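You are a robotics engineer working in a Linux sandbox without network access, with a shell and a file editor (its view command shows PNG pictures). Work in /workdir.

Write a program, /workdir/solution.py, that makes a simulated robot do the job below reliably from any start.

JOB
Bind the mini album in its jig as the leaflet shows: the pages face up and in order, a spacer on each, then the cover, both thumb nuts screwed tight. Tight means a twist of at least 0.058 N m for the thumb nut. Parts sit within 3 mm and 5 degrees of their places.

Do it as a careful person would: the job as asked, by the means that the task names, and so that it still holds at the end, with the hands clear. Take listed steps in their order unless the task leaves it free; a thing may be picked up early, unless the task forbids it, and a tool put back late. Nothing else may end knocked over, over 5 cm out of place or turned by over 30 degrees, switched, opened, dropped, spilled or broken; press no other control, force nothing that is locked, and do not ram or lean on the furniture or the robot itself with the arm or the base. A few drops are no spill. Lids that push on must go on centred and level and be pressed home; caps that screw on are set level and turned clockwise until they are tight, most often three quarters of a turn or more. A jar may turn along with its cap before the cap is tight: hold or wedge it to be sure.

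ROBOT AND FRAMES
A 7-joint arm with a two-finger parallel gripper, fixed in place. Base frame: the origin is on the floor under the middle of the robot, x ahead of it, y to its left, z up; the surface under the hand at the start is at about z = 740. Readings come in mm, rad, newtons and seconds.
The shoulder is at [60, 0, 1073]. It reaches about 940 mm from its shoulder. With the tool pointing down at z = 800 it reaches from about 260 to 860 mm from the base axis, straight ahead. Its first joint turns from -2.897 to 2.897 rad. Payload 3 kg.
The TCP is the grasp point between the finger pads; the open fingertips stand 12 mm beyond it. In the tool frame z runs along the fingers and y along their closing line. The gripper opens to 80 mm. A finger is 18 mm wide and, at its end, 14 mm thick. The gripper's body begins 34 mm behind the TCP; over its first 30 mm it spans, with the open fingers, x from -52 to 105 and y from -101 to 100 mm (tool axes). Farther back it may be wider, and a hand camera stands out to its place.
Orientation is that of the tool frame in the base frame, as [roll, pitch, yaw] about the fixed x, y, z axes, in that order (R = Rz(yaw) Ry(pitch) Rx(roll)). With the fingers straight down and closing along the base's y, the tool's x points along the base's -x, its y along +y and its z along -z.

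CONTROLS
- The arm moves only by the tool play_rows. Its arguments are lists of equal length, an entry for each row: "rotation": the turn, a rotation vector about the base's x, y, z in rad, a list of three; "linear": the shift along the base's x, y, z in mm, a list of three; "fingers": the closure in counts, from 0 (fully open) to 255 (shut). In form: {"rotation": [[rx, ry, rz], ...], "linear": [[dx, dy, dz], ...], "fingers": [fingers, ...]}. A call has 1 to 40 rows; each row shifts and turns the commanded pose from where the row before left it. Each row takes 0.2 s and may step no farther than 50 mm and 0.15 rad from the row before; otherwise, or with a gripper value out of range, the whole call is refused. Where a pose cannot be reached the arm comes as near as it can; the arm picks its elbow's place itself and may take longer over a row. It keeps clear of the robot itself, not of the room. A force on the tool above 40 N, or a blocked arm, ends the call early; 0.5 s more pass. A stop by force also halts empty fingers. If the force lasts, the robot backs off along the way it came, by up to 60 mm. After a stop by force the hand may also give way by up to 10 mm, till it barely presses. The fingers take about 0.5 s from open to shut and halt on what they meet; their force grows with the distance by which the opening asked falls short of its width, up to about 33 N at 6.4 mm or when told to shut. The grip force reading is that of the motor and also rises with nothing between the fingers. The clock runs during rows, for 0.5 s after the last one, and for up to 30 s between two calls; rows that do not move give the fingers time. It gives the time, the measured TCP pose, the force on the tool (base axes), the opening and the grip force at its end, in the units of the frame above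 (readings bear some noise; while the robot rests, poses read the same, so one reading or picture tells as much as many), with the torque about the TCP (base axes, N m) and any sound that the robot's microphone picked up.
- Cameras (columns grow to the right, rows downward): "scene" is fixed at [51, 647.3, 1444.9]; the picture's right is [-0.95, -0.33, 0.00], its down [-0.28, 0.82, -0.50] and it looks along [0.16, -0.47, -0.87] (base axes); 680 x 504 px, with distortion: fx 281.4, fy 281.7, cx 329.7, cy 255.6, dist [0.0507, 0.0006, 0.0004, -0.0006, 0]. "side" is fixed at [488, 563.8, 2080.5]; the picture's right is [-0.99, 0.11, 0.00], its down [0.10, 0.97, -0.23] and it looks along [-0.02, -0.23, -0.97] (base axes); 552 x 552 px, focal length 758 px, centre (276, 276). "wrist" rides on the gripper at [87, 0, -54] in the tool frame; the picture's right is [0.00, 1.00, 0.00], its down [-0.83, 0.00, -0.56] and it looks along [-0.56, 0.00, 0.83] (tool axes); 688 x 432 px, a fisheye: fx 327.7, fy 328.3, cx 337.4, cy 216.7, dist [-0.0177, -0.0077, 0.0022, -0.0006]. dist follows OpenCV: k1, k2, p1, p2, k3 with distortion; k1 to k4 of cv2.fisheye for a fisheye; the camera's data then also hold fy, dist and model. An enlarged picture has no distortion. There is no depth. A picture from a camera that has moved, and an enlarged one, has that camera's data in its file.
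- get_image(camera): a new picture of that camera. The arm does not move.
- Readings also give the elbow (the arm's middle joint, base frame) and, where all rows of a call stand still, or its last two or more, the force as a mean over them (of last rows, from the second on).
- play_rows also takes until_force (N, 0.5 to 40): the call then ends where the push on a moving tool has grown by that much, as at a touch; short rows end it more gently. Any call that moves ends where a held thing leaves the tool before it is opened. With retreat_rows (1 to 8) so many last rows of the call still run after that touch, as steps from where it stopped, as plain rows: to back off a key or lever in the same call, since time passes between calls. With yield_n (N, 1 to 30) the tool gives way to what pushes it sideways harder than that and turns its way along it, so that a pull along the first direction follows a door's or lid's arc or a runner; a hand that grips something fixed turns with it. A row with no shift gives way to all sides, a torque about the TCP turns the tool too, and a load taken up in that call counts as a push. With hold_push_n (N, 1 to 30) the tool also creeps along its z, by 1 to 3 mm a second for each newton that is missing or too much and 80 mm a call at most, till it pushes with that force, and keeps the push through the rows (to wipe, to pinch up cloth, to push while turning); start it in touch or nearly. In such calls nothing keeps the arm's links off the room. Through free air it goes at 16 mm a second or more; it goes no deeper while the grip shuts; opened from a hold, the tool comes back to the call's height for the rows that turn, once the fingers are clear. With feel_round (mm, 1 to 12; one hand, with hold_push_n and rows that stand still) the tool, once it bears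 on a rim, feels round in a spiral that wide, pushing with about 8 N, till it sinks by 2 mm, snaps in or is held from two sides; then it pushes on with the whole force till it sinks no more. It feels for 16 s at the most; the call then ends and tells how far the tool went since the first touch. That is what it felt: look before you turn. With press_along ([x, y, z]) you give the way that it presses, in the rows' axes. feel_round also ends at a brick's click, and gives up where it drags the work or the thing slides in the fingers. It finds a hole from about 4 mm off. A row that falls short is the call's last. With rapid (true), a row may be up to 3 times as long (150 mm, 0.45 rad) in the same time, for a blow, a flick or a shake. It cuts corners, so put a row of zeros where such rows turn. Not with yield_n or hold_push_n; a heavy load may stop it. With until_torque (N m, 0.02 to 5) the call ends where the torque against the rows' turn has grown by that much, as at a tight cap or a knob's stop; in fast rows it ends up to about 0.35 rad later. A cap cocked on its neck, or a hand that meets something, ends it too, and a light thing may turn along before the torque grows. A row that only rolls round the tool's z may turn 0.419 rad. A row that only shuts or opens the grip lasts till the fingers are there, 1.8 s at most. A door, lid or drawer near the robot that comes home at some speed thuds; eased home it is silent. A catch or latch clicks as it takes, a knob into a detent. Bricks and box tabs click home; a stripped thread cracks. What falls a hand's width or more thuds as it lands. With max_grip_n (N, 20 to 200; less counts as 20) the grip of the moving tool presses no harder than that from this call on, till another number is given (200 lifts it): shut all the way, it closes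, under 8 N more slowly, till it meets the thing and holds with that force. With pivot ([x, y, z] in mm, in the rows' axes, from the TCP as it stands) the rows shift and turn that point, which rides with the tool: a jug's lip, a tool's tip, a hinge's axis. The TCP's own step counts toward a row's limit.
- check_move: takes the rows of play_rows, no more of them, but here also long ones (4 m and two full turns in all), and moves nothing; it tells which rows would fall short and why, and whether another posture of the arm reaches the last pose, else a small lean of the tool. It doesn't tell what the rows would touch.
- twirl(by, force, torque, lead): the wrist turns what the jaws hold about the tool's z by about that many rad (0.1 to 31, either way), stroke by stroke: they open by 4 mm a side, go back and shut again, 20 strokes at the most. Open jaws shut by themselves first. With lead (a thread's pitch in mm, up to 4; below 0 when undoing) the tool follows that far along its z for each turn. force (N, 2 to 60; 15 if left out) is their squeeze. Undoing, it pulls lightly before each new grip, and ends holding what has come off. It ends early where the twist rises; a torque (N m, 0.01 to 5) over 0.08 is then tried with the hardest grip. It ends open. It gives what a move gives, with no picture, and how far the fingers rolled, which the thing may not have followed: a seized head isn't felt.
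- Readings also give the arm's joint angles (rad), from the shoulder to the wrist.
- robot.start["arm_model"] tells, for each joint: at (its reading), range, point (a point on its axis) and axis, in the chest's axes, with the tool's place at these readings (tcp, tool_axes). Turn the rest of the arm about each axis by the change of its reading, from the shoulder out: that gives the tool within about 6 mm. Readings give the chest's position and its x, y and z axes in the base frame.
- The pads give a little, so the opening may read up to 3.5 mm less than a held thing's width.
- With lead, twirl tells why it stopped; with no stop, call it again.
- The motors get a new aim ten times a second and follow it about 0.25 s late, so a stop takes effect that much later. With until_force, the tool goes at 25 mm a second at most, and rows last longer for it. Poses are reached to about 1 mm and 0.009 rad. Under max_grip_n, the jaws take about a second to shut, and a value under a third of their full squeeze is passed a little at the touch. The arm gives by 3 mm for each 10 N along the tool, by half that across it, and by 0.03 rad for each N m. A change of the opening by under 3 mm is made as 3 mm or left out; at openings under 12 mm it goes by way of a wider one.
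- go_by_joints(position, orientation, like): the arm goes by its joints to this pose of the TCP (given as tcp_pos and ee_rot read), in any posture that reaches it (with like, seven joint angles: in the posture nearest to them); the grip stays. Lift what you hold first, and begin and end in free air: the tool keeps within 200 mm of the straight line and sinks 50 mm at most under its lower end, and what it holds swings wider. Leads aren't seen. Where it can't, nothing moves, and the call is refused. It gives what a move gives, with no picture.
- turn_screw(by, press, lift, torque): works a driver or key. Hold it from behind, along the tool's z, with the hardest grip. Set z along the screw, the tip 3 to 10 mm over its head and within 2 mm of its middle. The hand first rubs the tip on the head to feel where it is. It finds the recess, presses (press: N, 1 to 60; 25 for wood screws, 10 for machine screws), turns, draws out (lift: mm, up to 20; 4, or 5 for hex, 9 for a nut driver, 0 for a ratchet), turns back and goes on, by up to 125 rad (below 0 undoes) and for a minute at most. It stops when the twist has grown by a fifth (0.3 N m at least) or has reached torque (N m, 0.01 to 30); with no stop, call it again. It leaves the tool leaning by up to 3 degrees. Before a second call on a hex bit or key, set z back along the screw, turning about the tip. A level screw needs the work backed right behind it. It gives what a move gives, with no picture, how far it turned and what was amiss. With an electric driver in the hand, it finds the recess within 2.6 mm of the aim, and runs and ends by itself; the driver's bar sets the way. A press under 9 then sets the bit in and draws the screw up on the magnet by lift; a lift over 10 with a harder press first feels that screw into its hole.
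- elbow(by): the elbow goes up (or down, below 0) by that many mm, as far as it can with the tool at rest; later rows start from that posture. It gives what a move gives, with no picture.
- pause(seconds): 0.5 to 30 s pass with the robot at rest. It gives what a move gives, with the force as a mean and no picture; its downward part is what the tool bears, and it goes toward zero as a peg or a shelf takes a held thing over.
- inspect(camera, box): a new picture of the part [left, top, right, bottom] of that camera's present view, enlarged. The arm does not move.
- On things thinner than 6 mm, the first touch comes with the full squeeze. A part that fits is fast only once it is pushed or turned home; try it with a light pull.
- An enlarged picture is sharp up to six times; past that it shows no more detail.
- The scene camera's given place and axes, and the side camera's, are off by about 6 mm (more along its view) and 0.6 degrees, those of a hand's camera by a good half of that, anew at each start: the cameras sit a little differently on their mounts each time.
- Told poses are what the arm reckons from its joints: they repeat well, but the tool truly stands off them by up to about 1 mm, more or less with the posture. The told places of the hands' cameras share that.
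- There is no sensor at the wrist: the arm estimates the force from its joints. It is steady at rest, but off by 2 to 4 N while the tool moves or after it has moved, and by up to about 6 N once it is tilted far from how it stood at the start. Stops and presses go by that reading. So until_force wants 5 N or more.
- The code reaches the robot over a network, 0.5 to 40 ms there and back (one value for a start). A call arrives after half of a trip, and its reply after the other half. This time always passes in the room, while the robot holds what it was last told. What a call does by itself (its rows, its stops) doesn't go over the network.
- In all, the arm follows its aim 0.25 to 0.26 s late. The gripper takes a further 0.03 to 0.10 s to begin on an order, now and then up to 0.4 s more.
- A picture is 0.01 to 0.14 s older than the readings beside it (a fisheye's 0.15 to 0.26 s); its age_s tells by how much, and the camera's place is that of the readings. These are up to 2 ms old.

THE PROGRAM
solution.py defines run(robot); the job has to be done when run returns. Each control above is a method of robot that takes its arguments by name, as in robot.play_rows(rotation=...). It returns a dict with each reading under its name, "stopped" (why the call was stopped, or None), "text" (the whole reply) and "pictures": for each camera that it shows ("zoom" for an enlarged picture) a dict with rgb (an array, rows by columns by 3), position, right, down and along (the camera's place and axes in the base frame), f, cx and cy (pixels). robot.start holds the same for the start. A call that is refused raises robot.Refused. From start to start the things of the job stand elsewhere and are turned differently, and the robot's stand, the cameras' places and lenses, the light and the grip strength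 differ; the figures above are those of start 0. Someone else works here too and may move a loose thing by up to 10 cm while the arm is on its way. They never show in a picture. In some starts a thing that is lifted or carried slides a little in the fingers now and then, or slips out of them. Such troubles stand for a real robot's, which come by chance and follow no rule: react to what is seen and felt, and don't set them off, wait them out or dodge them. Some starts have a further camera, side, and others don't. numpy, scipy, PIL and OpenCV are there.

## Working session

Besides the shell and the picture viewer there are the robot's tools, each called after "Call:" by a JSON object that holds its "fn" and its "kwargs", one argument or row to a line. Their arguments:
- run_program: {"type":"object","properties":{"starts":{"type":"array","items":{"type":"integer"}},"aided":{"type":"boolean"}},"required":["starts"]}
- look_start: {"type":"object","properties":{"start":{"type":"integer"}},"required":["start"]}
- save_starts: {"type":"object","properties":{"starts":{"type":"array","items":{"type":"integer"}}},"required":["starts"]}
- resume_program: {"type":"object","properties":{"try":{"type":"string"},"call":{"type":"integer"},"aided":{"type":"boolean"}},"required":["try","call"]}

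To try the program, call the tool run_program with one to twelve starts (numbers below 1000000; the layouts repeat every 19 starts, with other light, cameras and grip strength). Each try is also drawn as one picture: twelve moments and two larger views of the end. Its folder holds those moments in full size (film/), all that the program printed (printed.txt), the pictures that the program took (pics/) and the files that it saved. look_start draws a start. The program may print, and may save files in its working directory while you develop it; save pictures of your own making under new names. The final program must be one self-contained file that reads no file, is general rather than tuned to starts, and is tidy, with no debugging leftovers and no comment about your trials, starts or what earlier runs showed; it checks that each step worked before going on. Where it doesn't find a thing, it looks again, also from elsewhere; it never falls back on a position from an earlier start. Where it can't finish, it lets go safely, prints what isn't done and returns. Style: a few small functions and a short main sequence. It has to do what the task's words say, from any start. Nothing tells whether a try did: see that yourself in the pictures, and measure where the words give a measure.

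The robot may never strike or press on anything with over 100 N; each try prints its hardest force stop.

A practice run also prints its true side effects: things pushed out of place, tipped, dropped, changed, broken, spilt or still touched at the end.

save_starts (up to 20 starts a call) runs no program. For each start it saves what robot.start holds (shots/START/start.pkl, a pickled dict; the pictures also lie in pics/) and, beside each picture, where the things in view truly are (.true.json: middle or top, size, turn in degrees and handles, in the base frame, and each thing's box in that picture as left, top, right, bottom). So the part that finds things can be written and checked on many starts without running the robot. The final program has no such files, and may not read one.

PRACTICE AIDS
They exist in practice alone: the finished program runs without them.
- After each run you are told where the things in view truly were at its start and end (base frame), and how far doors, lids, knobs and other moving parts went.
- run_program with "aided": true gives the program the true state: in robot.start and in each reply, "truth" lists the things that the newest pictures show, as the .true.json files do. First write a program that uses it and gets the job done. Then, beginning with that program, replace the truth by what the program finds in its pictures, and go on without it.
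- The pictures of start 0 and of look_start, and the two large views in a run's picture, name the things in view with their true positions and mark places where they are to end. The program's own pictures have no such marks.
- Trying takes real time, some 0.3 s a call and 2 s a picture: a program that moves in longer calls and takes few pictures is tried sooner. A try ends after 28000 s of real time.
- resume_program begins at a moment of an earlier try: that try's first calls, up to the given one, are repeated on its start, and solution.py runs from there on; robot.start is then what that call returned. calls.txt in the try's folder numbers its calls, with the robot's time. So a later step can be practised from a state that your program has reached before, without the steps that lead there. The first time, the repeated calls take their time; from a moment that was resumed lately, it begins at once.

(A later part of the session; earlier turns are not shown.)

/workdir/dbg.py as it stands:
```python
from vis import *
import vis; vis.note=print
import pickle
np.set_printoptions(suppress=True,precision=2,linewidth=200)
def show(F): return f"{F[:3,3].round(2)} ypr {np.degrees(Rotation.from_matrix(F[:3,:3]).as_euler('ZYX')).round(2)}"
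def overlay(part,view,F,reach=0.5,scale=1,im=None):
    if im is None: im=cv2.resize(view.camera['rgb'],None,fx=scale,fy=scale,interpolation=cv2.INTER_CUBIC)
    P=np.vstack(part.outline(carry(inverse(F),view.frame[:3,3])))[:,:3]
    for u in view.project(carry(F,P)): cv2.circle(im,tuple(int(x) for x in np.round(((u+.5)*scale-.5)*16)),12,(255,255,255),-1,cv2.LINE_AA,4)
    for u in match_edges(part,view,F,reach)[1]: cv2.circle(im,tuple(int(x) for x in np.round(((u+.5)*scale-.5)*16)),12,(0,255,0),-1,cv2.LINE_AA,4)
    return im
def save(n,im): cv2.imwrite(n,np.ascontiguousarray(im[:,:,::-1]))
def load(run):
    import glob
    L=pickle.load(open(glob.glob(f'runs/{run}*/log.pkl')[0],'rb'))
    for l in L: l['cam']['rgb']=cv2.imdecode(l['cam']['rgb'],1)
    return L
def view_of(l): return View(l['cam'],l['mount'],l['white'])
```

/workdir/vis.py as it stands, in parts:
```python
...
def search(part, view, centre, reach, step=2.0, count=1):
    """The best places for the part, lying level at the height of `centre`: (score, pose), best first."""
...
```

```bash
cd /workdir; cat main.py
```

```text
ORDER = [HEART, SPACER, STAR, SPACER, LEAF, SPACER, BUTTERFLY, SPACER, FLOWER, SPACER, COVER]
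VIEWPOINTS = [(0, 0.5), (120, 0.15), (-120, 0.15), (0, -0.2), (-120, 0.5), (120, 0.5)]
JIG = block((-95, 95), (-46, 46), (0, 0), 5)
BENCH_SIDE = block((348, 348), (-300, 400), (-20, 260), 10)
TIGHT, TIGHT_ENOUGH = 0.11, 0.075
# Below their threads the posts are wider; a part that circles on its way down finds its way over that step.
HELIX = [pose((1.5 * np.cos(angle), 1.5 * np.sin(angle), 4 - angle / 1.5 / np.pi)) for angle in np.arange(25) * np.pi / 4]


@dataclass
class Bench:
    """The album back's pose, points on the leaflet, and the height of the stack."""
    album: np.ndarray
    leaflet: np.ndarray
    height: float = 0

    def seat(self, part, bottom=None, x=0):
        """The part's pose on the posts, with its underside on the stack or `bottom` above the album back."""
        y = POST_Y if part in (SPACER, NUT) else 0
        return self.album @ pose((x, y, part.thickness + (self.height if bottom is None else bottom)))

    def stack(self):
        """The top of the stack, with room for a page's raised ornament."""
        top, ornament = block((-70, 70), (-29, 29), (0, 0), 7), block((-15, 15), (-24, 8), (4, 4), 6)
        return carry(lifted(self.album, self.height), np.vstack([top, ornament]))

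    def posts(self):
        post = block((-7, 7), (POST_Y - 7, POST_Y + 7), (self.height, POST_TOP + 4), 7)
        return carry(self.album, np.vstack([post - (POST_X, 0, 0), post + (POST_X, 0, 0)]))

    def obstacles(self):
        return np.vstack([self.leaflet, self.stack(), self.posts(), carry(self.album, JIG), carry(self.album, BENCH_SIDE)])

    def find_posts(self, view):
        """The album back has play in its jig, so its pose is renewed where a view shows the posts well."""
        frame, share = fit(POSTS, view, self.album, SHIFTED, NARROW)
        note("  posts", (carry(inverse(self.album) @ frame, (0, 21, 41)) - (0, 21, 41)).round(2), round(share, 2))  #D
        if share > 0.75:
            self.album = frame

    def blocks(self, part, tool):
        return gaps(lifted(tool, 5), opening_for(part), self.obstacles()).min() < 3

    def resting(self, part, guess, eye):
        """Moves the guess along the line of sight onto the stack or the jig, if that line meets one of them."""
        sight = eye - guess[:3, 3]
        for size, height in (((70, 29), self.height), ((95, 46), 0)):
            raised = pose(sight / sight[2] * (BACK_TOP + height + part.thickness - guess[2, 3])) @ guess
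            if (abs(carry(inverse(self.album), raised[:3, 3])[:2]) < size).all():
                return raised
        return guess


def overview(album, x, lean):
    """A tool pose high above the bench; with a lean of 0.5 the camera looks straight down."""
    return hand_over(album @ QUARTER_TURN, (-40, -x, 290)) @ pose(turn=(0, lean, 0))


def facing_away(frame):
    return frame if frame[:3, 1] @ frame[:3, 3] > 0 else frame @ HALF_TURN


def first_views(arm):
    """The pictures of the start, then new ones with the hand raised and turned."""
    yield from map(View, arm.robot.start["pictures"].values())
    for turn in (0, -1.3, 2.6):
        arm.move(lifted(arm.aim, 30) @ pose(turn=turn * UP))
        yield arm.look()
        yield View(arm.robot.get_image(camera="scene")["pictures"]["scene"])


def find_album(arm):
    """The album back's pose, with y toward the posts."""
    for view in first_views(arm):
        score, guess = search(BACK, view, np.array([250, 0, BACK_TOP]), 700, 4)[0]
        note("album guess", round(score, 2), show(guess))  #D
        if score > 0.6:
            arm.move(overview(facing_away(guess), *VIEWPOINTS[0]))
            view = arm.look()
            score, guess = search(BACK, view, guess[:3, 3], 100)[0]
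            frame, share = fit(BACK, view, guess)
            note("album", round(score, 2), round(share, 2), show(frame))  #D
            if score > 0.7 and share > 0.7:
                arm.white = view.white
                return facing_away(level([*frame[:2, 3], BACK_TOP], yaw_of(frame)))
    raise Unfinished("the jig with the album back was not found")


def survey(arm):
    """Finds the album, calibrates the wrist camera on it and measures what the hand must keep clear of."""
    album, views, pair = find_album(arm), [], []
    for x in (-40, 40):
        arm.move(overview(album, x, -0.2))
        pair.append(arm.look())
    for yaw, roll, pitch, height in ((1.57, 0, 0, 111), (3.1, 0, 0, 75), (1.57, 0, 0.5, 91), (0, 0.4, 0.4, 91),
                                     (0, -0.4, 0.4, 91), (0, 0, 0, 56)):
        arm.move(hand_over(album @ pose(turn=yaw * UP), (0, 0, height)) @ pose(turn=(roll, pitch, 0)))
        views.append(arm.look(ZOOM))
    arm.mount, album = calibrate(views, album)
    album, share = fit(POSTS, views[-1], album, SHIFTED, NARROW)
    note("mount", show(arm.mount), "album", show(album), round(share, 2))  #D
    if share < 0.4:
        raise Unfinished("the posts of the album back were not found")
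    for view in pair:
        view.mount = arm.mount
    return Bench(album, leaflet_points(pair, album))


def opening_for(part):
    return part.width + (4 if part is SPACER else 10)


def holds(part, frame):
    """The ways to take the part with its near end in view, plainest first: its pose, and the tool's in its frame."""
    if part is NUT:
        return [(frame @ pose(turn=yaw * UP), hand_over(pose(6.5 * UP)) @ pose(turn=(0, lean, 0)))
                for lean in (0, -0.25, 0.25, -0.4, 0.4) for yaw in np.radians(np.arange(0, 360, 15))]
    return [(frame, hand_over(turn, (x, 0, FINGERTIP - 3.5))) for x in (0, -14, -28) for turn in (np.eye(4), HALF_TURN)]


def drawback(bench, part, frame, hold, others, failed):
    """What speaks against a hold: little room, a lean or an offset, the wrist's limit, an earlier failure."""
    tool = frame @ hold
    crowding = np.exp(-gaps(tool, opening_for(part), np.vstack([bench.obstacles(), others])) / 6).sum()
    awkward = 2.5 * tilt_of(hold) + (hold[0, 3] / 22) ** 2 + 0.2 * (hold[1, 1] < 0) + 0.02 * abs(wrist_twist(tool) + 1)
    tried = sum(np.linalg.norm((tool - other)[:3, 3]) < 10 and abs(tool - other)[:3, :3].max() < 0.3 for other in failed)
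    return crowding + awkward + 3 * (tried + bench.blocks(part, tool)) + 5 * (abs(wrist_twist(tool)) > 2.7) + 20 * (not in_reach(tool))


def sightings(view, bench, part, fallen):
    """The poses of loose parts of this kind that the view shows, and how well each is seen."""
    centre = np.array([*carry(bench.album, (0, -20, 0))[:2], (TABLE if part is NUT else REST_TOP) + part.thickness])
    lookalikes = np.vstack([bench.leaflet, bench.posts()]) if part is NUT else bench.leaflet
    lookalikes = view.project(lookalikes[lookalikes[:, 2] > centre[2]])
    for score, guess in search(part, view, centre, 440, count=8 if part in (SPACER, NUT) else 2):
        if score < 0.35 or (np.linalg.norm(view.project(guess[:3, 3]) - lookalikes, axis=1) < 7).any():
            continue
        if part is SPACER and guess[:3, 1] @ bench.album[:3, 1] < 0:
            guess = guess @ HALF_TURN
        guess = bench.resting(part, guess, view.frame[:3, 3])
        frame, share = fit(part, view, guess, STANDING if part is NUT else LYING)
        if fallen and part is not NUT:
            frame, share = fit_aslant(part, view, guess, (frame, share))
        note("  seen", round(score, 2), round(share, 2), part is not SPACER or has_holes(view, frame), show(inverse(bench.album) @ frame))  #D
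        if share > 0.4 and frame[2, 3] > TABLE - 6 and (part is not SPACER or has_holes(view, frame)):
            yield frame, share


def let_go(arm, part):
    arm.open(opening_for(part))
    arm.move(backed(arm.aim, 50), step=12)
    arm.open()


def grasp(arm, bench, part, frame, hold):
    """Looks at the part from close by and takes it; gives its pose in the tool frame, or None."""
    if not arm.travel(frame @ hold @ pose((8, 0, -62)), bench.album):
        return None
    frame, share = fit(part, arm.look(ZOOM), frame, STANDING if part is NUT else LOOSE, WIDE)
    note("close", part.name, round(share, 2), show(frame), "twist", round(wrist_twist(arm.aim), 2), arm.reading["joint angles"][6])  #D
    if share < (0.3 if part is NUT else 0.55):
        return None
    grip = frame @ hold
    arm.open(opening_for(part))
    arm.move(backed(grip, 30), grip, step=3, until_force=8)
    note("at grip", (arm.tool - grip)[:3, 3].round(1), arm.reading["force"])  #D
    if np.linalg.norm((arm.tool - grip)[:3, 3]) < 2.7 and abs(arm.shut(200 if part in (SPACER, NUT) else 20) - part.width) < 3.5:
        return inverse(arm.tool) @ frame
    note("GRASP FAILED", arm.reading["width"])  #D
    let_go(arm, part)
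    return None


def nudge(arm, bench, part, frame, side, overhang, by):
    """Presses the shut fingertips on one long edge of the part and draws them outward."""
    edge = level(carry(frame, (0, side * part.width / 2, 0)), yaw_of(frame))
    touch = hand_over(edge, (0, side * overhang, FINGERTIP))
    if arm.travel(lifted(touch, 50), bench.album):
        arm.open(0)
        arm.move(lifted(touch, 18), lifted(touch, -12), step=1.5, until_force=6)
        note("touch", (arm.tool - touch)[:3, 3].round(1), arm.reading["force"])  #D
        arm.move(lifted(arm.aim, -2.5), step=1.5, rest=1)
        arm.move(pose(side * by * edge[:3, 1]) @ arm.aim, step=3, rest=1, until_force=20)
        note("slid", side, by, arm.reading["force"])  #D
        arm.move(lifted(arm.aim, 60), step=12)
        arm.open()


def way_out(part, frame, points):
    """The side, 1 or -1 along its y, to which a part is best drawn: downhill, or away from the nearest point."""
    x, y, z = carry(inverse(frame), points).T
    beside = y[(abs(x) < 12) & (z > -part.thickness)]
    return -np.sign(frame[2, 1] if abs(frame[2, 1]) > 0.1 else min(beside, key=abs, default=1))


def fetch(arm, bench, part, lost):
    """Takes a loose part of this kind, by choice one near where it was `lost`; gives its pose in the tool frame."""
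    failed = []
    for count, viewpoint in enumerate(2 * VIEWPOINTS):
        arm.travel(overview(bench.album, *viewpoint), bench.album)
        view, options = arm.look(), []
        for place, share in sightings(view, bench, part, fallen=lost is not None or count > 1):
            others = clutter(view, part, place)
            merit = 4 * share + (0 if lost is None else max(0, 10 - np.linalg.norm((place - lost)[:2, 3]) / 15))
            options += [(drawback(bench, part, *way, others, failed) - merit, *way) for way in holds(part, place)]
        cost, frame, hold = min(options, key=lambda option: option[0], default=(np.inf, None, None))
        if cost > 12:
            continue
        note("hold", round(cost, 2), show(inverse(bench.album) @ frame), "lean", round(tilt_of(hold), 2), hold[0, 3], hold[1, 1], gaps(frame @ hold, opening_for(part), bench.obstacles()).round(1))  #D
        tries = sum(np.linalg.norm((frame - tool)[:2, 3]) < 40 for tool in failed)
        by_jig = part is SPACER and frame[2, 3] < BACK_TOP + 2 and bench.blocks(part, frame @ hold)
        if by_jig or part is not NUT and tries % 3 == 2:
            side = way_out(part, frame, bench.obstacles() if by_jig else clutter(view, part, frame))
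            nudge(arm, bench, part, frame, side, -4, 25)
        elif (held := grasp(arm, bench, part, frame, hold)) is not None:
            return held
        failed.append(frame @ hold)
    raise Unfinished(f"no {part.name} could be found and taken")


def in_hand(arm, part, held, on_posts=False):
    """The part's pose in the tool frame. A sideways slide needs clear evidence, and the posts allow none."""
    if arm.reading["width"] < part.width - 4:
        raise Slipped
    view, slack = arm.look(ZOOM), STANDING if part is NUT else LOOSE
    (near, near_share), (far, far_share) = (fit(part, view, arm.tool @ held, slack, reaches) for reaches in (NARROW, WIDE))
    evidence = 0.1 if np.linalg.norm((far - near)[:2, 3]) < 1.5 else 1 if on_posts else 0.2
    arm.seen = (far, far_share) if far_share > near_share + evidence else (near, near_share)  #D
    if far_share > near_share + 0.1: note("FAR" if far_share > near_share + evidence else "FAR-refused", round(near_share, 2), round(far_share, 2), show(inverse(near) @ far))  #D
    return inverse(arm.tool) @ (far if far_share > near_share + evidence else near)


def put_down(arm, bench, part, place, held):
    arm.travel(lifted(place, 10) @ inverse(held), bench.album)
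    arm.move(lifted(place, -1) @ inverse(held), step=1.5, until_force=6)
    let_go(arm, part)


def spiral(count):
    """Sideways offsets that spread out evenly from nothing."""
    return pose(0.45 * np.sqrt(count) * np.array([np.cos(2.4 * count), np.sin(2.4 * count), 0]))


def thread_on(arm, bench, part, held):
    """Lowers the part over the posts in stages, going back one where it catches; puts it back if that fails."""
    origin = arm.tool @ held
    levels = [POST_TOP + 3, POST_TOP - 3.5, THREAD_FOOT + 2, max(THREAD_FOOT - 3.5, bench.height - 1)]
    gap = hole_places(part, origin) - hole_places(part, bench.seat(part, POST_TOP))
    stage, misses = 2 if abs(gap[:, :2]).max() < 3 and gap[:, 2].max() < -2 else 0, [0] * len(levels)
    if stage == 0:
        arm.travel(lifted(bench.seat(part, levels[0]), 3) @ inverse(held), bench.album)
    while stage < len(levels) and sum(misses) < 14:
        target = bench.seat(part, levels[stage]) @ spiral(misses[1] if stage < 2 else 0)
        if stage == 3:
            arm.play([target @ offset @ inverse(held) for offset in HELIX])
        arm.move(target @ inverse(held), step=3)
        held = in_hand(arm, part, held, on_posts=stage > 1)
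        error = hole_places(part, arm.tool @ held) - hole_places(part, target)
        note("  level", levels[stage], "err", (error @ bench.album[:3, :3]).round(2).tolist(), "q", round(arm.seen[1], 2), "off", (hole_places(part, inverse(bench.album) @ arm.tool @ held)[:, :2] - [(-45, 21), (45, 21)]).round(2).tolist(), "F", arm.reading["force"][2], "held", held[:3, 3].round(1), arm.reading["width"])  #D
        if error[:, 2].max() < 1.9 if stage else abs(error).max() < 1.3:
            stage += 1
        else:
            misses[stage] += 1
            stage = max(stage - 1, 0)
    if stage == 0:
        put_down(arm, bench, part, origin, held)
    elif stage == len(levels):
        floor = max(PIN_TOP + 2, bench.height + 4 * (part is SPACER))
        bottom = max(bench.height, floor + 1 + FINGERTIP - held[2, 3] - part.thickness)
        arm.move(bench.seat(part, min(bottom, levels[-1])) @ inverse(held), step=3, until_force=8)


def look_on_posts(arm, bench, part, x=0):
    """The part's pose on the posts, or None if it is not there, and whether it is down on the stack."""
    arm.travel(hand_over(bench.album @ QUARTER_TURN, (0, -x, 111)), bench.album)
    arm.open()
    view = arm.look(ZOOM)
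    if part is not NUT:
        bench.find_posts(view)
    seat = bench.seat(part, x=x)
    model, slack = TOPS.get(part.name, (part, STACKED))
    fits = [fit(model, view, lifted(seat, rise), slack) for rise in np.arange(0, POST_TOP - bench.height, 5)]
    frame, share = max(fits, key=lambda result: result[1])
    note("PLACED", part.name, show(inverse(seat) @ frame), [round(q, 2) for f, q in fits], arm.reading["clock"])  #D
    if part is not NUT: note("  spine", round(spine_likeness(view, part, frame), 2))  #D
    if share < 0.45 or part is not NUT and spine_likeness(view, part, frame) < 0.5:
        return None, False
    return frame, -3.5 < frame[2, 3] - seat[2, 3] < 2.5 and tilt_of(frame) < 0.08


def add_layer(arm, bench, part):
    """Threads the part on. Where it stays hanging on the posts, it is tipped level or taken again there."""
    hanging = lost = None
    TAG[0] = f"{part.name} {bench.height}"  #D
    for _ in range(6):
        with suppress(Slipped):
            if hanging is None:
                thread_on(arm, bench, part, fetch(arm, bench, part, lost))
            elif hanging[2, 1] > 0.2:
                nudge(arm, bench, part, hanging, 1, 10, 0)
            elif (held := grasp(arm, bench, part, *holds(part, hanging)[0])) is not None:
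                thread_on(arm, bench, part, held)
        lost = arm.tool
        arm.open(part.width + 6)
        hanging, seated = look_on_posts(arm, bench, part)
        if seated:
            bench.height += part.thickness
            return
    raise Unfinished(f"the {part.name} is not down on the posts")


def bring_nut(arm, bench, tip, lost):
    """Brings a nut over the post's tip; one that is askew in the fingers is set on the cover and taken again."""
    upright, known = inverse(holds(NUT, tip)[0][1]), None
    for _ in range(4):
        held = None if known is None else grasp(arm, bench, NUT, *holds(NUT, known)[0])
        held = fetch(arm, bench, NUT, lost) if held is None else held
        arm.travel(lifted(tip, 6) @ inverse(held), bench.album)
        seen = in_hand(arm, NUT, held)
        note("nut in hand", show(inverse(upright) @ held), show(inverse(upright) @ seen), round(arm.seen[1], 2))  #D
        if tilt_of(held) < 0.1 and np.linalg.norm((seen - held)[:3, 3]) < 2:
            break
        known = bench.album @ pose((0, -8, bench.height + NUT.thickness))
        put_down(arm, bench, NUT, known, seen)
    else:
        raise Unfinished("a thumb nut could not be taken straight")
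    return held


def set_on_tip(arm, bench, tip, held):
    """Lowers the nut at one spot after another until it sinks over the post's tip."""
    for count in range(20):
        grip = lifted(tip @ spiral(count), -3.5) @ inverse(held)
        arm.move(lifted(grip, 6), step=3, rest=1)
        arm.move(grip, step=1.5)
        note("on tip", ((arm.tool - grip)[:3, 3] @ tip[:3, :3]).round(1), arm.reading["force"], spiral(count)[:2, 3].round(1))  #D
        if (arm.tool - grip)[2, 3] < 1.5:
            return
    put_down(arm, bench, NUT, bench.album @ pose((0, -8, bench.height + NUT.thickness)), held)
    raise Unfinished("a thumb nut does not go on its post")


def screw_down(arm):
    """Turns the nut until two tries in a row end at the torque; gives how far it turned, or None if they never do."""
    arm.shut(200)
    stops = turned = 0
    for torque in 5 * [TIGHT] + 2 * [TIGHT_ENOUGH]:
        stops = stops + 1 if arm.twirl(2 if stops else 20, torque) else 0
        turned += arm.reading["fingers rolled"]
        if stops == 2:
            return turned
    return None


def add_nut(arm, bench, x, standing=None):
    """Screws a nut down on the post at x, fetching one unless it is `standing` there; gives how far it turned."""
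    TAG[0] = f"nut {x}"  #D
    turned = lost = None
    for _ in range(5):
        with suppress(Slipped):
            if standing is None:
                tip = bench.seat(NUT, POST_TOP, x)
                set_on_tip(arm, bench, tip, bring_nut(arm, bench, tip, lost))
            else:
                grip = standing @ holds(NUT, standing)[0][1]
                arm.travel(lifted(grip, 20), bench.album)
                arm.open(opening_for(NUT))
                arm.move(grip, step=3)
            turned = screw_down(arm)
        lost = arm.tool
        arm.open(opening_for(NUT))
        standing, seated = look_on_posts(arm, bench, NUT, x)
        if seated and turned is not None:
            return turned
    raise Unfinished("a thumb nut is not screwed down tight")


def even_up(arm, bench):
    """Tightening one nut eases the other, so they are tightened in turn until one no longer moves."""
    for x in 4 * (-POST_X, POST_X):
        if add_nut(arm, bench, x, bench.seat(NUT, x=x)) < 0.15:
            return
    raise Unfinished("the thumb nuts do not stay tight")


def run(robot):
    arm, left = Arm(robot), [part.name for part in (*ORDER, NUT, NUT)] + ["last tightening of both nuts"]
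    try:
        bench = survey(arm)
        for part in ORDER:
            add_layer(arm, bench, part)
            left.pop(0)
        for x in (-POST_X, POST_X):
            add_nut(arm, bench, x)
            left.pop(0)
        even_up(arm, bench)
        recheck(arm, bench)  #D
        note("DONE", arm.reading["clock"])  #D
    except (Unfinished, robot.Refused) as trouble:
        print(f"Stopped: {trouble}. Not done:", ", ".join(left))
    finally:  #D
        dump()  #D
```

```bash
cd /workdir; cat vis.py
```

```text
from collections import namedtuple
from contextlib import suppress
from dataclasses import dataclass
from functools import partial

import cv2
import numpy as np
from scipy.ndimage import gaussian_filter1d
from scipy.optimize import least_squares
from scipy.spatial.transform import Rotation

UP = np.array([0.0, 0.0, 1.0])
TABLE, REST_TOP, BACK_TOP = 740, 752, 759
POST_X, POST_Y, POST_TOP, THREAD_FOOT, PIN_TOP, PITCH = 45, 21, 41, 32, 7, 0.8


def pose(position=(0, 0, 0), turn=(0, 0, 0)):
    """A 4 x 4 pose from a position and a rotation vector."""
    matrix = np.eye(4)
    matrix[:3, :3] = Rotation.from_rotvec(turn).as_matrix()
    matrix[:3, 3] = position
    return matrix


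def level(position, yaw):
    return pose(position, yaw * UP)


def nudged(frame, change):
    return frame @ pose(change[:3], change[3:])


def lifted(frame, by):
    return pose(by * UP) @ frame


def carry(frame, points):
    return np.asarray(points, float) @ frame[:3, :3].T + frame[:3, 3]


def yaw_of(frame):
    return np.arctan2(frame[1, 0], frame[0, 0])


def tilt_of(frame):
    return np.arccos(min(1.0, abs(frame[2, 2])))


inverse = np.linalg.inv


def grid(xs, ys, z=0.0):
    return np.dstack(np.broadcast_arrays(*np.meshgrid(xs, ys), z))


def block(xs, ys, zs, step):
    """Points that fill a box, given by its spans along x, y and z."""
    ticks = [np.linspace(low, high, int(np.ceil((high - low) / step)) + 1) for low, high in (xs, ys, zs)]
    return np.stack(np.meshgrid(*ticks), -1).reshape(-1, 3)


def box_edge(left, right, low, high, step=2.0, corner=4.0):
    """Points along a rectangle's straight sides: rows of x, y and the outward normal."""
    xs, ys = np.arange(left + corner, right - corner, step), np.arange(low + corner, high - corner, step / 2)
    xs, ys = xs + (left + right - xs[0] - xs[-1]) / 2, ys + (low + high - ys[0] - ys[-1]) / 2
    return [np.array([(x, low, 0, -1) for x in xs]), np.array([(x, high, 0, 1) for x in xs]),
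            np.array([(left, y, -1, 0) for y in ys]), np.array([(right, y, 1, 0) for y in ys])]


def ring_edge(x, y, radius, count=24):
    angles = np.arange(count) * 2 * np.pi / count
    normals = np.c_[np.cos(angles), np.sin(angles)]
    return [np.c_[(x, y) + radius * normals, normals]]


def inward(edges):
    return [edge * (1, 1, -1, -1) for edge in edges]


def flat_outline(edges, wall, eye):
    """Rows of x, y, z and the outward normal. Where a wall faces the eye, its colour ends at its foot."""
    return [np.insert(edge, 2, -wall * (((eye[:2] - edge[:, :2]) * edge[:, 2:]).sum(1) > 0), 1) for edge in edges]


def posts_outline(eye):
    """The flanks and tapered ends of the posts' threads, in the album back's frame."""
    steps, outline = np.linspace(-3, 3, 49), []
    for x in (-POST_X, POST_X):
        angles = np.arctan2(POST_Y - eye[1], x - eye[0]) + np.clip(steps, -1, 1) * np.pi / 2
        normals = np.c_[np.cos(angles), np.sin(angles)]
        points = np.c_[(x, POST_Y) + 2.5 * normals, POST_TOP - 1.2 - 3 * np.maximum(abs(steps) - 1, 0)]
        hidden = (((eye - points) * np.insert(normals, 2, 1 / 1.7, 1)).sum(1) < 0) & (abs(steps) < 1)
        outline.append(np.c_[points + hidden[:, None] * np.insert(-normals, 2, 1.7, 1), normals])
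    return outline


def nut_outline(wall, eye):
    """The foot of the nut's wall on the near side and its chamfered top on the far side."""
    (ring,) = flat_outline(ring_edge(0, 0, 9, 48), wall, eye)
    slope = np.insert(ring[:, 3:], 2, 1, 1)
    hidden = ((eye - ring[:, :3]) * slope).sum(1) < 0
    ring[hidden, :3] += slope[hidden] * (-1.5, -1.5, 1.5)
    return [ring]


Part = namedtuple("Part", "name colour length width thickness outline cards")


def board(name, colour, thickness, cards=(), width=58, wall=0):
    """A flat part. Its frame lies in the middle of its top face, with y toward the holes."""
    edges = box_edge(-70, 70, -width / 2, width / 2)
    for card in cards:
        edges += inward(box_edge(*card))
    if cards:
        edges += inward(ring_edge(-POST_X, POST_Y, 3.4) + ring_edge(POST_X, POST_Y, 3.4))
    return Part(name, colour, 140, width, thickness, partial(flat_outline, edges, wall), cards)


CARDS = [(-63, -23, -23.2, 8), (23, 63.2, -23.2, 8)]
BRASS = (0.19, -0.70)
HEART = board("heart page", (0.71, 0.07), 2, CARDS)
STAR = board("star page", (0.14, -0.76), 2, CARDS)
LEAF = board("leaf page", (-0.36, -0.25), 2, CARDS)
BUTTERFLY = board("butterfly page", (-0.40, 0.39), 2, CARDS)
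FLOWER = board("flower page", (0.30, 0.19), 2, CARDS)
COVER = board("album cover", (0.27, 0.45), 3, [(-40, 40.5, -22.4, 5)])
BACK = board("album back", (0.28, 0.46), 3)
SPACER = board("spacer strip", (0.12, -0.21), 4, width=16, wall=4)
NUT = Part("thumb nut", BRASS, 18, 18, 10.5, partial(nut_outline, 10.5), ())
POSTS = Part("posts", BRASS, 0, 0, 0, posts_outline, ())


class View:
    """A picture with its camera model. `mount` corrects the camera's told place."""

    def __init__(self, camera, mount=np.eye(4), white=None):
        self.camera, self.mount = camera, mount
        self.told = pose(camera["position"])
        self.told[:3, :3] = np.column_stack([camera["right"], camera["down"], camera["along"]])
        self.rgb = cv2.GaussianBlur(camera["rgb"].astype(np.float32), (0, 0), 0.7) + 8
        pixels = self.rgb[::4, ::4].reshape(-1, 3)
        pale = pixels[(pixels.min(1) > 0.65 * pixels.max(1)) & (pixels.max(1) < 258)]
        self.white = np.median(pale[pale.sum(1) >= np.percentile(pale.sum(1), 60)], 0) if white is None else white

    @property
    def frame(self):
        return self.told @ self.mount

    def project(self, points):
        camera = self.camera
        x, y, z = np.moveaxis(carry(inverse(self.frame), points), -1, 0)
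        k = camera.get("dist", np.zeros(5))
        if camera.get("model") == "fisheye":
            radius = np.hypot(x, y) + 1e-9
            angle = np.minimum(np.arctan2(radius, z), 1.5)
            scale = angle * np.polyval([*k[3::-1], 1], angle ** 2) / radius
            u, v = x * scale, y * scale
        else:
            u, v = np.clip(np.array([x, y]) / np.maximum(z, 1), -2, 2)
            r2 = u * u + v * v
            scale = np.polyval([k[4], k[1], k[0], 1], r2) + 2 * k[2] * v + 2 * k[3] * u
            u, v = u * scale + k[3] * r2, v * scale + k[2] * r2
        return np.stack([camera["cx"] + camera["f"] * u, camera["cy"] + camera.get("fy", camera["f"]) * v], -1) - 0.5

    def sample(self, pixels):
        """White-balanced colours at a 2-D array of pixel positions; white outside the picture."""
        colours = cv2.remap(self.rgb, pixels.astype(np.float32), None, cv2.INTER_LINEAR, borderValue=self.white.tolist())
        return (colours / self.white).astype(np.float32)

    def plan(self, centre, reach, step):
        """The level plane through `centre` as seen from above: its points and their colours."""
        ticks = np.arange(-reach, reach + step, step)
        points = centre + grid(ticks, ticks)
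        return points, self.sample(self.project(points))


def chroma(colours):
    """log R/G + i log B/G, which is near zero on the bare table."""
    logs = np.log(colours)
    return logs[..., 0] - logs[..., 1] + 1j * (logs[..., 2] - logs[..., 1])


def likeness(colours, colour):
    """How much each colour has this hue and saturation, from 0 to 1."""
    ratio = chroma(colours) / complex(*colour)
    strength = np.clip((abs(ratio) - 0.35) / 0.35, 0, 1) * np.clip((2.0 - abs(ratio)) / 0.5, 0, 1)
    return (strength * np.exp(-(np.angle(ratio) / 0.3) ** 4)).astype(np.float32)


def match_edges(part, view, frame, reach):
    """Looks across each edge of the part, `reach` mm to both sides, for where its colour ends."""
    edges = part.outline(carry(inverse(frame), view.frame[:3, 3]))
    points, normals = np.vstack(edges)[:, :3], np.insert(np.vstack(edges)[:, 3:], 2, 0, 1)
    pixels = view.project(carry(frame, points))
    along = view.project(carry(frame, points + 0.1 * np.cross(UP, normals))) - pixels
    outward = view.project(carry(frame, points + 0.1 * normals)) - pixels
    across = along[:, ::-1] * (1, -1) / (np.linalg.norm(along, axis=1, keepdims=True) + 1e-9)
    per_mm = 10 * (across * outward).sum(1)
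    across *= np.sign(per_mm)[:, None]
    span = np.maximum(reach * abs(per_mm), 2.0)
    offsets = np.arange(-np.ceil(span.max()) - 3, np.ceil(span.max()) + 3.1, 0.5)
    colours = view.sample(pixels[:, None] + offsets[:, None] * across[:, None])
    for strip in np.split(colours, np.cumsum([len(edge) for edge in edges[:-1]])):
        strip[:] = gaussian_filter1d(strip, 0.7, axis=0)
    like = likeness(colours, part.colour)
    ending = np.clip(np.roll(like, 4, 1) - np.roll(like, -4, 1), 0, 1) * (abs(offsets) <= span[:, None])
    glint = 0.9 * (part.colour == BRASS) * colours.mean(2, keepdims=True)
    score = ending * np.linalg.norm(np.gradient(colours - glint, axis=1), axis=2)
    best = np.clip(score.argmax(1), 1, len(offsets) - 2)
    rows = np.arange(len(best))
    before, peak, after = (score[rows, best + k] for k in (-1, 0, 1))
    shift = offsets[best] + 0.25 * (after - before) / np.maximum(2 * peak - before - after, 1e-9)
    pixels += shift[:, None] * across
    inside = ((pixels > 4) & (pixels < np.array(view.rgb.shape[1::-1]) - 5)).all(1)
    found = inside & (ending[rows, best] > 0.35) & (before > 0) & (after > 0)
    weights = np.concatenate([np.full(len(edge), 1 / len(edge) / len(edges)) for edge in edges])
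    return points[found], pixels[found], across[found], weights[found]


def misfit(view, frame, matches, limit=1e3):
    """How many pixels each matched edge lies off the model; errors beyond `limit` count little more."""
    points, pixels, across, _ = matches
    return limit * np.arctan(((view.project(carry(frame, points)) - pixels) * across).sum(1) / limit)


LYING = np.array([3, 3, 3, 0.002, 0.002, 0.1])
LOOSE = np.array([3, 3, 3, 0.05, 0.05, 0.1])
FALLEN = np.array([10, 10, 15, 0.3, 0.3, 0.2])
SHIFTED = np.array([1, 1, 1, 1e-5, 1e-5, 0.02])
STANDING = np.array([3, 3, 0.3, 1e-5, 1e-5, 0.02])
# On the stack a spacer's wall is in shade and a nut's wall mirrors the cover, so their top faces are matched.
STACKED = np.array([1, 1, 3, 0.05, 0.01, 0.005])
TOPS = {SPACER.name: (SPACER._replace(outline=lambda eye: SPACER.outline(eye)[1:]), STACKED * (1, 1, 1, 0.01, 1, 1)),
        NUT.name: (NUT._replace(outline=partial(nut_outline, 0)), STACKED * (1, 0.02, 1, 0.01, 0.1, 1))}
NARROW, WIDE = (2, 1.2, 0.8, 0.5), (8, 4, 2.5, 1.5, 0.8, 0.5)


def fit(part, view, guess, slack=LYING, reaches=(4, 2.5, 1.5, 0.8, 0.5)):
    """The part's pose that best explains the view, and the share of its edges that are seen there."""
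    change = np.zeros(6)
    for reach in reaches:
        matches = match_edges(part, view, nudged(guess, change), reach)
        change = least_squares(lambda c: np.r_[misfit(view, nudged(guess, c), matches, 1.5 * reach), c / slack],
                               change, x_scale=[1, 1, 1, 0.01, 0.01, 0.01], max_nfev=15).x
    frame = nudged(guess, change)
    return frame, matches[3] @ (abs(misfit(view, frame, matches)) < 1.2)


def fit_aslant(part, view, guess, level_fit):
    """A part that has fallen may lean on something; that is believed where it explains the view clearly better."""
    tilts = [(0, 0, 0), (0, 0.2, 0), (0, -0.2, 0)] + [(0.4, 0, 0), (-0.4, 0, 0)] * (part is not SPACER)
    slack = FALLEN * (1, 1, 1, 0.1 if part is SPACER else 1, 1, 1)
    best = max((fit(part, view, guess @ pose(turn=tilt), slack, WIDE) for tilt in tilts), key=lambda result: result[1])
    return best if best[1] > level_fit[1] + 0.08 else level_fit


def match_album(view, guess):
    """The edges of the album back and of its posts."""
    back = fit(BACK, view, guess, reaches=(10, 6, 4, 2, 1))[0]
    posts = fit(POSTS, view, back, reaches=(3, 2, 1))[0]
    return [np.concatenate(pair) for pair in zip(match_edges(BACK, view, back, 0.5), match_edges(POSTS, view, posts, 0.5))]


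def calibrate(views, album):
    """The wrist camera's mounting error and the album back's pose, from several views of the back."""
    matches = [match_album(view, album) for view in views]

    def errors(x):
        for view in views:
            view.mount = pose(x[:3], x[3:6])
        misfits = [misfit(view, nudged(album, x[6:]), edges, 3) for view, edges in zip(views, matches)]
        return np.concatenate([*misfits, x[8:11] / (0.05, 0.0004, 0.0004)])

    best = least_squares(errors, np.zeros(12), x_scale=[1, 1, 1, 0.01, 0.01, 0.01] * 2).x
    return pose(best[:3], best[3:6]), nudged(album, best[6:])


def beyond(part, x, y):
    """How far these points of the part's frame lie outside its outline."""
    return np.hypot(x, y) - 9 if part is NUT else np.maximum(abs(x) - part.length / 2, abs(y) - part.width / 2)


def stencil(part, yaw, step):
    """A filter that gives 1 where the part's colour fills the part's shape and nothing around it."""
    ticks = np.arange(-1, 1.001, 1 / np.ceil((np.hypot(part.length, part.width) / 2 + 8) / step))
    ticks = ticks * (len(ticks) // 2) * step
    spot = (ticks[None] + 1j * ticks[:, None]) * np.exp(-1j * yaw)
    x, y = spot.real, spot.imag
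    outside = beyond(part, x, y)
    for left, right, low, high in part.cards:
        outside[(x > left) & (x < right) & (y > low) & (y < high)] = 3
    own, other = outside < 0, (outside > 1) & (outside < 7)
    return (own / own.sum() - other / other.sum()).astype(np.float32)


def search(part, view, centre, reach, step=2.0, count=1):
    """The best places for the part, lying level at the height of `centre`: (score, pose), best first."""
    points, colours = view.plan(centre, reach, step)
    like = likeness(colours, part.colour)
    yaws = [0.0] if part is NUT else np.radians(np.arange(0, 360 if part.cards else 180, 4))
    scores = np.array([cv2.filter2D(like, -1, stencil(part, yaw, step), borderType=cv2.BORDER_CONSTANT) for yaw in yaws])
    best, found = scores.max(0), []
    for _ in range(count):
        row, column = np.unravel_index(best.argmax(), best.shape)
        place = level(points[row, column], yaws[scores[:, row, column].argmax()])
        found.append((best[row, column], place))
        x, y, _ = np.moveaxis(carry(inverse(place), points), -1, 0)
        best[(abs(x) < part.length * 0.7) & (abs(y) < part.width * 0.7)] = -1
    return found


def hole_places(part, frame):
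    return carry(frame, [(x, 0 if part is SPACER else POST_Y, 0) for x in (-POST_X, POST_X)])


def spine_likeness(view, part, frame):
    """How much of the line between the holes has the part's colour."""
    line = np.linspace(*hole_places(part, frame), 60)[None, 8:-8]
    return likeness(view.sample(view.project(line)), part.colour).mean()


def has_holes(view, frame):
    """Tells a spacer from a rail of the same wood."""
    spots = view.sample(view.project(carry(frame, grid((-9, 0, 9), [0], -1) + [[(-POST_X, 0, 0)], [(POST_X, 0, 0)]])))
    return np.linalg.norm(np.log(spots[:, ::2] / spots[:, 1:2]), axis=2).min() > 0.3


def clutter(view, part, frame):
    """Points on the table round the part; where it is not bare, at the height of a page on its rest."""
    points, colours = view.plan(lifted(frame, -part.thickness / 2)[:3, 3], 130, 3)
    x, y, _ = np.moveaxis(carry(inverse(frame), points), -1, 0)
    points[..., 2] = np.where((abs(chroma(colours)) > 0.15) & (beyond(part, x, y) > 7), BACK_TOP, TABLE)
    return points.reshape(-1, 3)


def leaflet_points(views, album):
    """Points on and behind the leaning leaflet, from its parallax between two views side by side."""
    ground = grid(np.arange(-800, 800, 2), np.arange(60, 760, 2))
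    greys = [np.uint8(np.clip(160 * view.sample(view.project(carry(album, ground))).mean(2), 0, 255)) for view in views]
    matcher = cv2.StereoBM_create(64, 11)
    matcher.setTextureThreshold(900)
    matcher.setUniquenessRatio(25)
    matcher.setSpeckleWindowSize(150)
    matcher.setSpeckleRange(8)
    shift = matcher.compute(*greys) / 8
    eye, other = (carry(inverse(album), view.frame[:3, 3]) for view in views)
    cloud = (ground + (eye - ground) * (shift / (shift + np.linalg.norm(eye - other)))[..., None])[shift > 5][::10]
    if len(cloud) < 300:
        return np.zeros((0, 3))

    def sheet(x):
        return pose((0, x[0], 0), x[1] * UP) @ pose(turn=(x[2], 0, 0))

    best = least_squares(lambda x: carry(inverse(sheet(x)), cloud)[:, 2], (np.median(cloud[:, 1]), 0, np.pi / 2),
                         loss="cauchy", f_scale=5, x_scale=(100, 1, 1)).x
    along, _, off = carry(inverse(sheet(best)), cloud).T
    left, right = np.percentile(along[abs(off) < 6], (1, 99))
    note("leaflet", best.round(2), round(left), round(right))  #D
    layers = [grid(np.linspace(left - 5, right + 5, 50), np.arange(-20, 300, 8), depth) for depth in range(3, -120, -28)]
    return carry(album @ sheet(best), layers).reshape(-1, 3)
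```

```bash
cd /workdir; ls runs/027_start129; sed -n 1,80p runs/027_start129/calls.txt | cut -c1-220; cat runs/027_start129/printed.txt | cut -c1-600
```

```text
calls.txt
film
film.png
log.pkl
notes.txt
pics
printed.txt
solution.py
1 3.4 s play_rows
2 3.4 s get_image
3 5.9 s play_rows
4 5.9 s get_image
5 7.6 s play_rows
6 7.6 s get_image
7 10.0 s play_rows
8 10.0 s inspect
9 13.3 s play_rows
10 13.3 s inspect
11 17.4 s play_rows
12 17.4 s inspect
13 21.6 s play_rows
14 21.6 s inspect
15 24.3 s play_rows
16 24.4 s inspect
17 26.5 s play_rows
18 26.5 s inspect
19 27.9 s play_rows
20 32.0 s play_rows
21 32.0 s get_image
22 37.7 s play_rows
23 37.7 s inspect
24 38.9 s play_rows
25 44.4 s play_rows
26 46.1 s play_rows
27 48.0 s play_rows
28 50.9 s play_rows
29 52.2 s play_rows
30 52.2 s inspect
31 54.1 s play_rows
32 54.1 s inspect
33 55.8 s play_rows
34 55.8 s inspect
35 61.5 s play_rows
36 62.8 s play_rows
37 62.8 s inspect
38 65.3 s play_rows
39 66.2 s play_rows
40 67.7 s play_rows
41 71.2 s play_rows
42 72.3 s play_rows
43 72.3 s inspect
44 75.2 s play_rows
45 75.2 s get_image
46 80.5 s play_rows
47 80.5 s inspect
48 81.9 s play_rows
49 87.6 s play_rows
50 88.5 s play_rows
51 89.8 s play_rows
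52 91.1 s play_rows
53 91.8 s play_rows
54 91.8 s get_image
55 93.3 s play_rows
56 94.1 s play_rows
57 94.1 s get_image
58 96.7 s play_rows
59 97.4 s play_rows
60 97.4 s get_image
61 100.1 s play_rows
62 100.8 s play_rows
63 100.8 s get_image
64 103.6 s play_rows
65 104.3 s play_rows
66 104.3 s get_image
67 107.0 s play_rows
68 107.7 s play_rows
69 107.7 s get_image
70 110.4 s play_rows
71 111.1 s play_rows
72 111.1 s get_image
73 113.9 s play_rows
74 114.6 s play_rows
75 114.6 s get_image
76 117.3 s play_rows
77 118.0 s play_rows
78 118.0 s get_image
79 120.6 s play_rows
80 121.3 s play_rows
Stopped: no spacer strip could be found and taken. Not done: spacer strip, star page, spacer strip, leaf page, spacer strip, butterfly page, spacer strip, flower page, spacer strip, album cover, thumb nut, thumb nut, last tightening of both nuts
```

View /workdir/runs/027_start129/film.png

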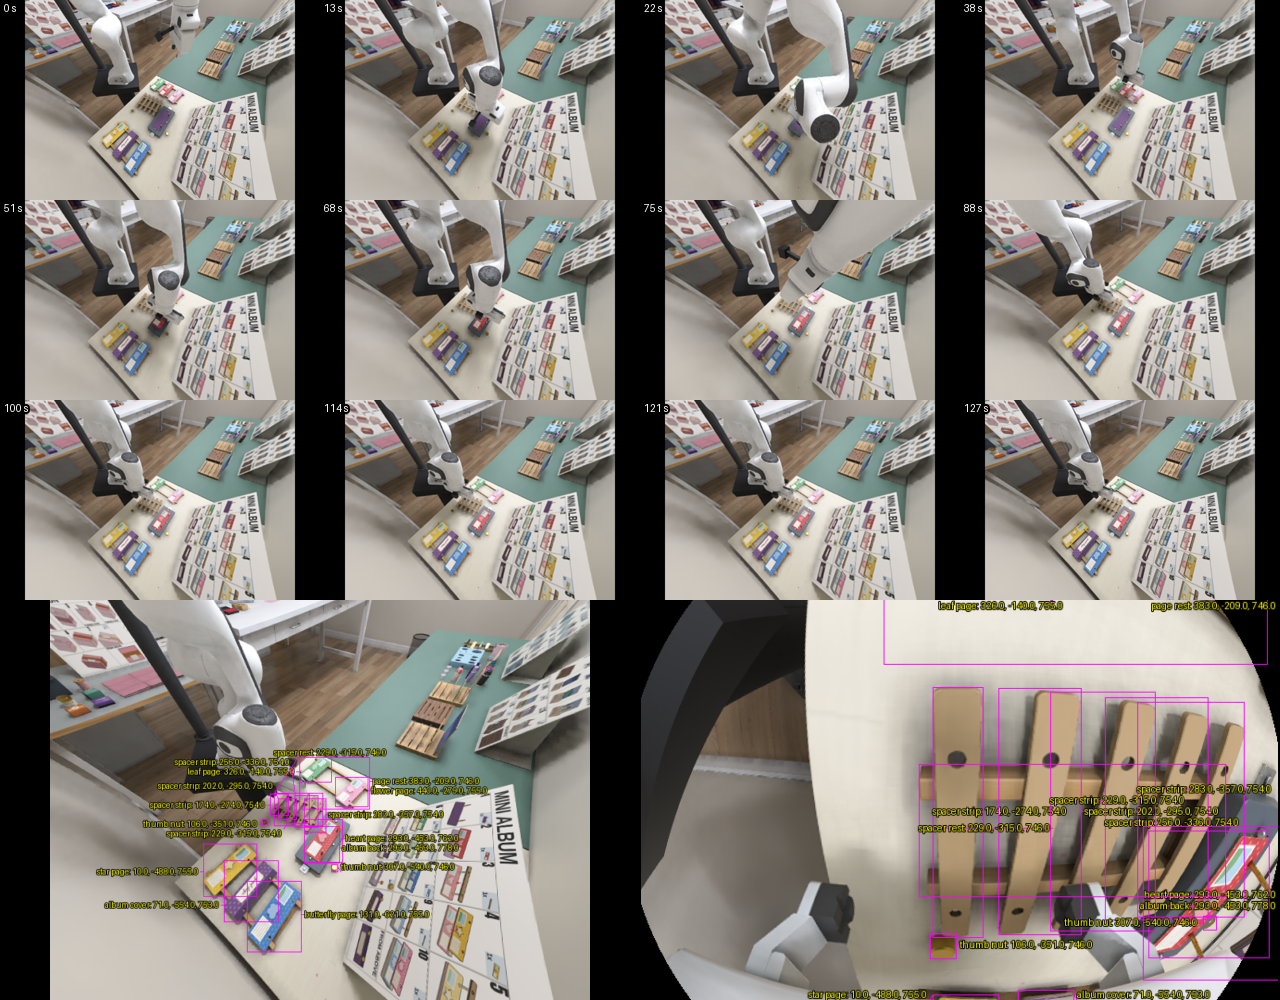

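```bash
cd /workdir; cat mont.py; ls runs/027_start129/pics | head -30; ls runs/027_start129/film; grep -h "close spacer" runs/027_start1[0-9]*/notes.txt runs/02[45]_*/notes.txt | awk '{print}' | python -c "
import sys,re,numpy as np
rows=[]
for l in sys.stdin:
    m=re.search(r'\[\s*([-\d.]+)\s+([-\d.]+)\s+([-\d.]+)\s*\] ypr \[\s*([-\d.]+).*twist (\S+) (\S+)',l)
    x,y,z,yaw,tw,j=map(float,m.groups()); rows.append((np.hypot(x-60,y),x,y,z,yaw,tw,j))
rows.sort()
for r in rows[:20]: print(np.round(r,1))
"
```

```text
from dbg import *
import sys
ims=[];cache={}
for a in sys.argv[1:]:
    r,k=a.split(':'); cache.setdefault(r,None)
    if cache[r] is None: cache[r]=load(r)
    i=cache[r][int(k)]['cam']['rgb']
    if i.shape[0]==432: i=i[:400,144:544]
    i=cv2.resize(i,(480,480),interpolation=cv2.INTER_AREA if i.shape[0]>480 else cv2.INTER_CUBIC); cv2.putText(i,a,(4,16),0,.55,(255,255,0),1,cv2.LINE_AA); ims.append(i)
while len(ims)>4 and len(ims)%4: ims.append(ims[0]*0)
save('v/a.png',np.vstack([np.hstack(ims[i:i+4]) for i in range(0,len(ims),4)]))
000_scene.json
000_scene.png
000_side.json
000_side.png
000_wrist.json
000_wrist.png
002_wrist.json
002_wrist.png
005_wrist.json
005_wrist.png
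007_wrist.json
007_wrist.png
009_zoom.json
009_zoom.png
012_zoom.json
012_zoom.png
014_zoom.json
014_zoom.png
017_zoom.json
017_zoom.png
019_zoom.json
019_zoom.png
021_zoom.json
021_zoom.png
025_wrist.json
025_wrist.png
028_zoom.json
028_zoom.png
037_zoom.json
037_zoom.png
00_0s.png
01_13s.png
02_22s.png
03_38s.png
04_51s.png
05_68s.png
06_75s.png
07_88s.png
08_100s.png
09_114s.png
10_121s.png
11_127s.png
[ 2.702e+02  2.978e+02 -1.282e+02  7.564e+02 -9.340e+01 -2.000e+00
  2.000e-01]
[ 2.705e+02  2.978e+02 -1.288e+02  7.554e+02 -9.320e+01 -1.900e+00
  2.000e-01]
[ 2.963e+02  1.745e+02 -2.733e+02  7.567e+02 -1.272e+02 -1.800e+00
  2.000e-01]
[ 297.   174.1 -274.2  755.6 -127.4   -1.8    1.4]
[ 3.012e+02  3.317e+02 -1.300e+02  7.562e+02 -9.340e+01 -2.000e+00
  3.000e-01]
[ 3.016e+02  3.318e+02 -1.308e+02  7.556e+02 -9.320e+01 -2.000e+00
  3.000e-01]
[ 3.077e+02  3.134e+02 -1.746e+02  7.563e+02 -8.220e+01 -1.600e+00
  7.000e-01]
[ 308.3  313.8 -175.1  756.6  -82.4   -1.6    0.9]
[321.6 305.5 207.7 755.7 -28.4  -2.    1.2]
[322.7 306.2 208.5 756.6 -28.2  -2.    1.2]
[ 3.264e+02  2.015e+02 -2.941e+02  7.562e+02 -1.272e+02 -1.900e+00
  2.000e-01]
[328.  319.1 201.2 755.6 -32.2  -2.    1.3]
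[328.1 318.9 201.6 756.8 -32.2  -2.    1.2]
[ 3.304e+02  1.362e+02 -3.215e+02  7.565e+02 -1.452e+02 -2.000e+00
  3.000e-01]
[ 331.1  135.2 -322.4  756.1 -145.2   -2.     1.2]
[ 3.330e+02  3.658e+02 -1.319e+02  7.562e+02 -9.340e+01 -2.000e+00
  3.000e-01]
[ 3.334e+02  3.657e+02 -1.330e+02  7.558e+02 -9.320e+01 -2.000e+00
  3.000e-01]
[ 3.334e+02  3.467e+02 -1.701e+02  7.558e+02 -8.220e+01 -1.700e+00
  5.000e-01]
[ 333.9  347.3 -170.2  756.6  -82.4   -1.7    0. ]
[334.3 358.  151.4 756.7 -21.7  -1.6   0.8]
```

```bash
cd /workdir; cat > t40.py <<'EOF'
import numpy as np
def run(robot):
    s = robot.start
    print(s["text"])
    am = s.get("arm_model")
    print(am)
    for name, lin in dict(up=[0,0,30], out=[12,-28,0], outup=[12,-28,30], inn=[-12,28,0], down=[0,0,-5], t1=[28,12,0], t2=[-28,-12,0]).items():
        r = robot.check_move(rotation=[[0,0,0]], linear=[lin], fingers=[0])
        print(name, r["text"][:600])
    for by in (50, -50):
        try:
            r = robot.elbow(by=by); print("elbow", by, r["text"])
            r = robot.check_move(rotation=[[0,0,0]], linear=[[0,0,30]], fingers=[0]); print(r["text"][:600])
        except robot.Refused as e: print("refused", e)
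EOF
cp t40.py solution.py
```

```text
(no output)
```

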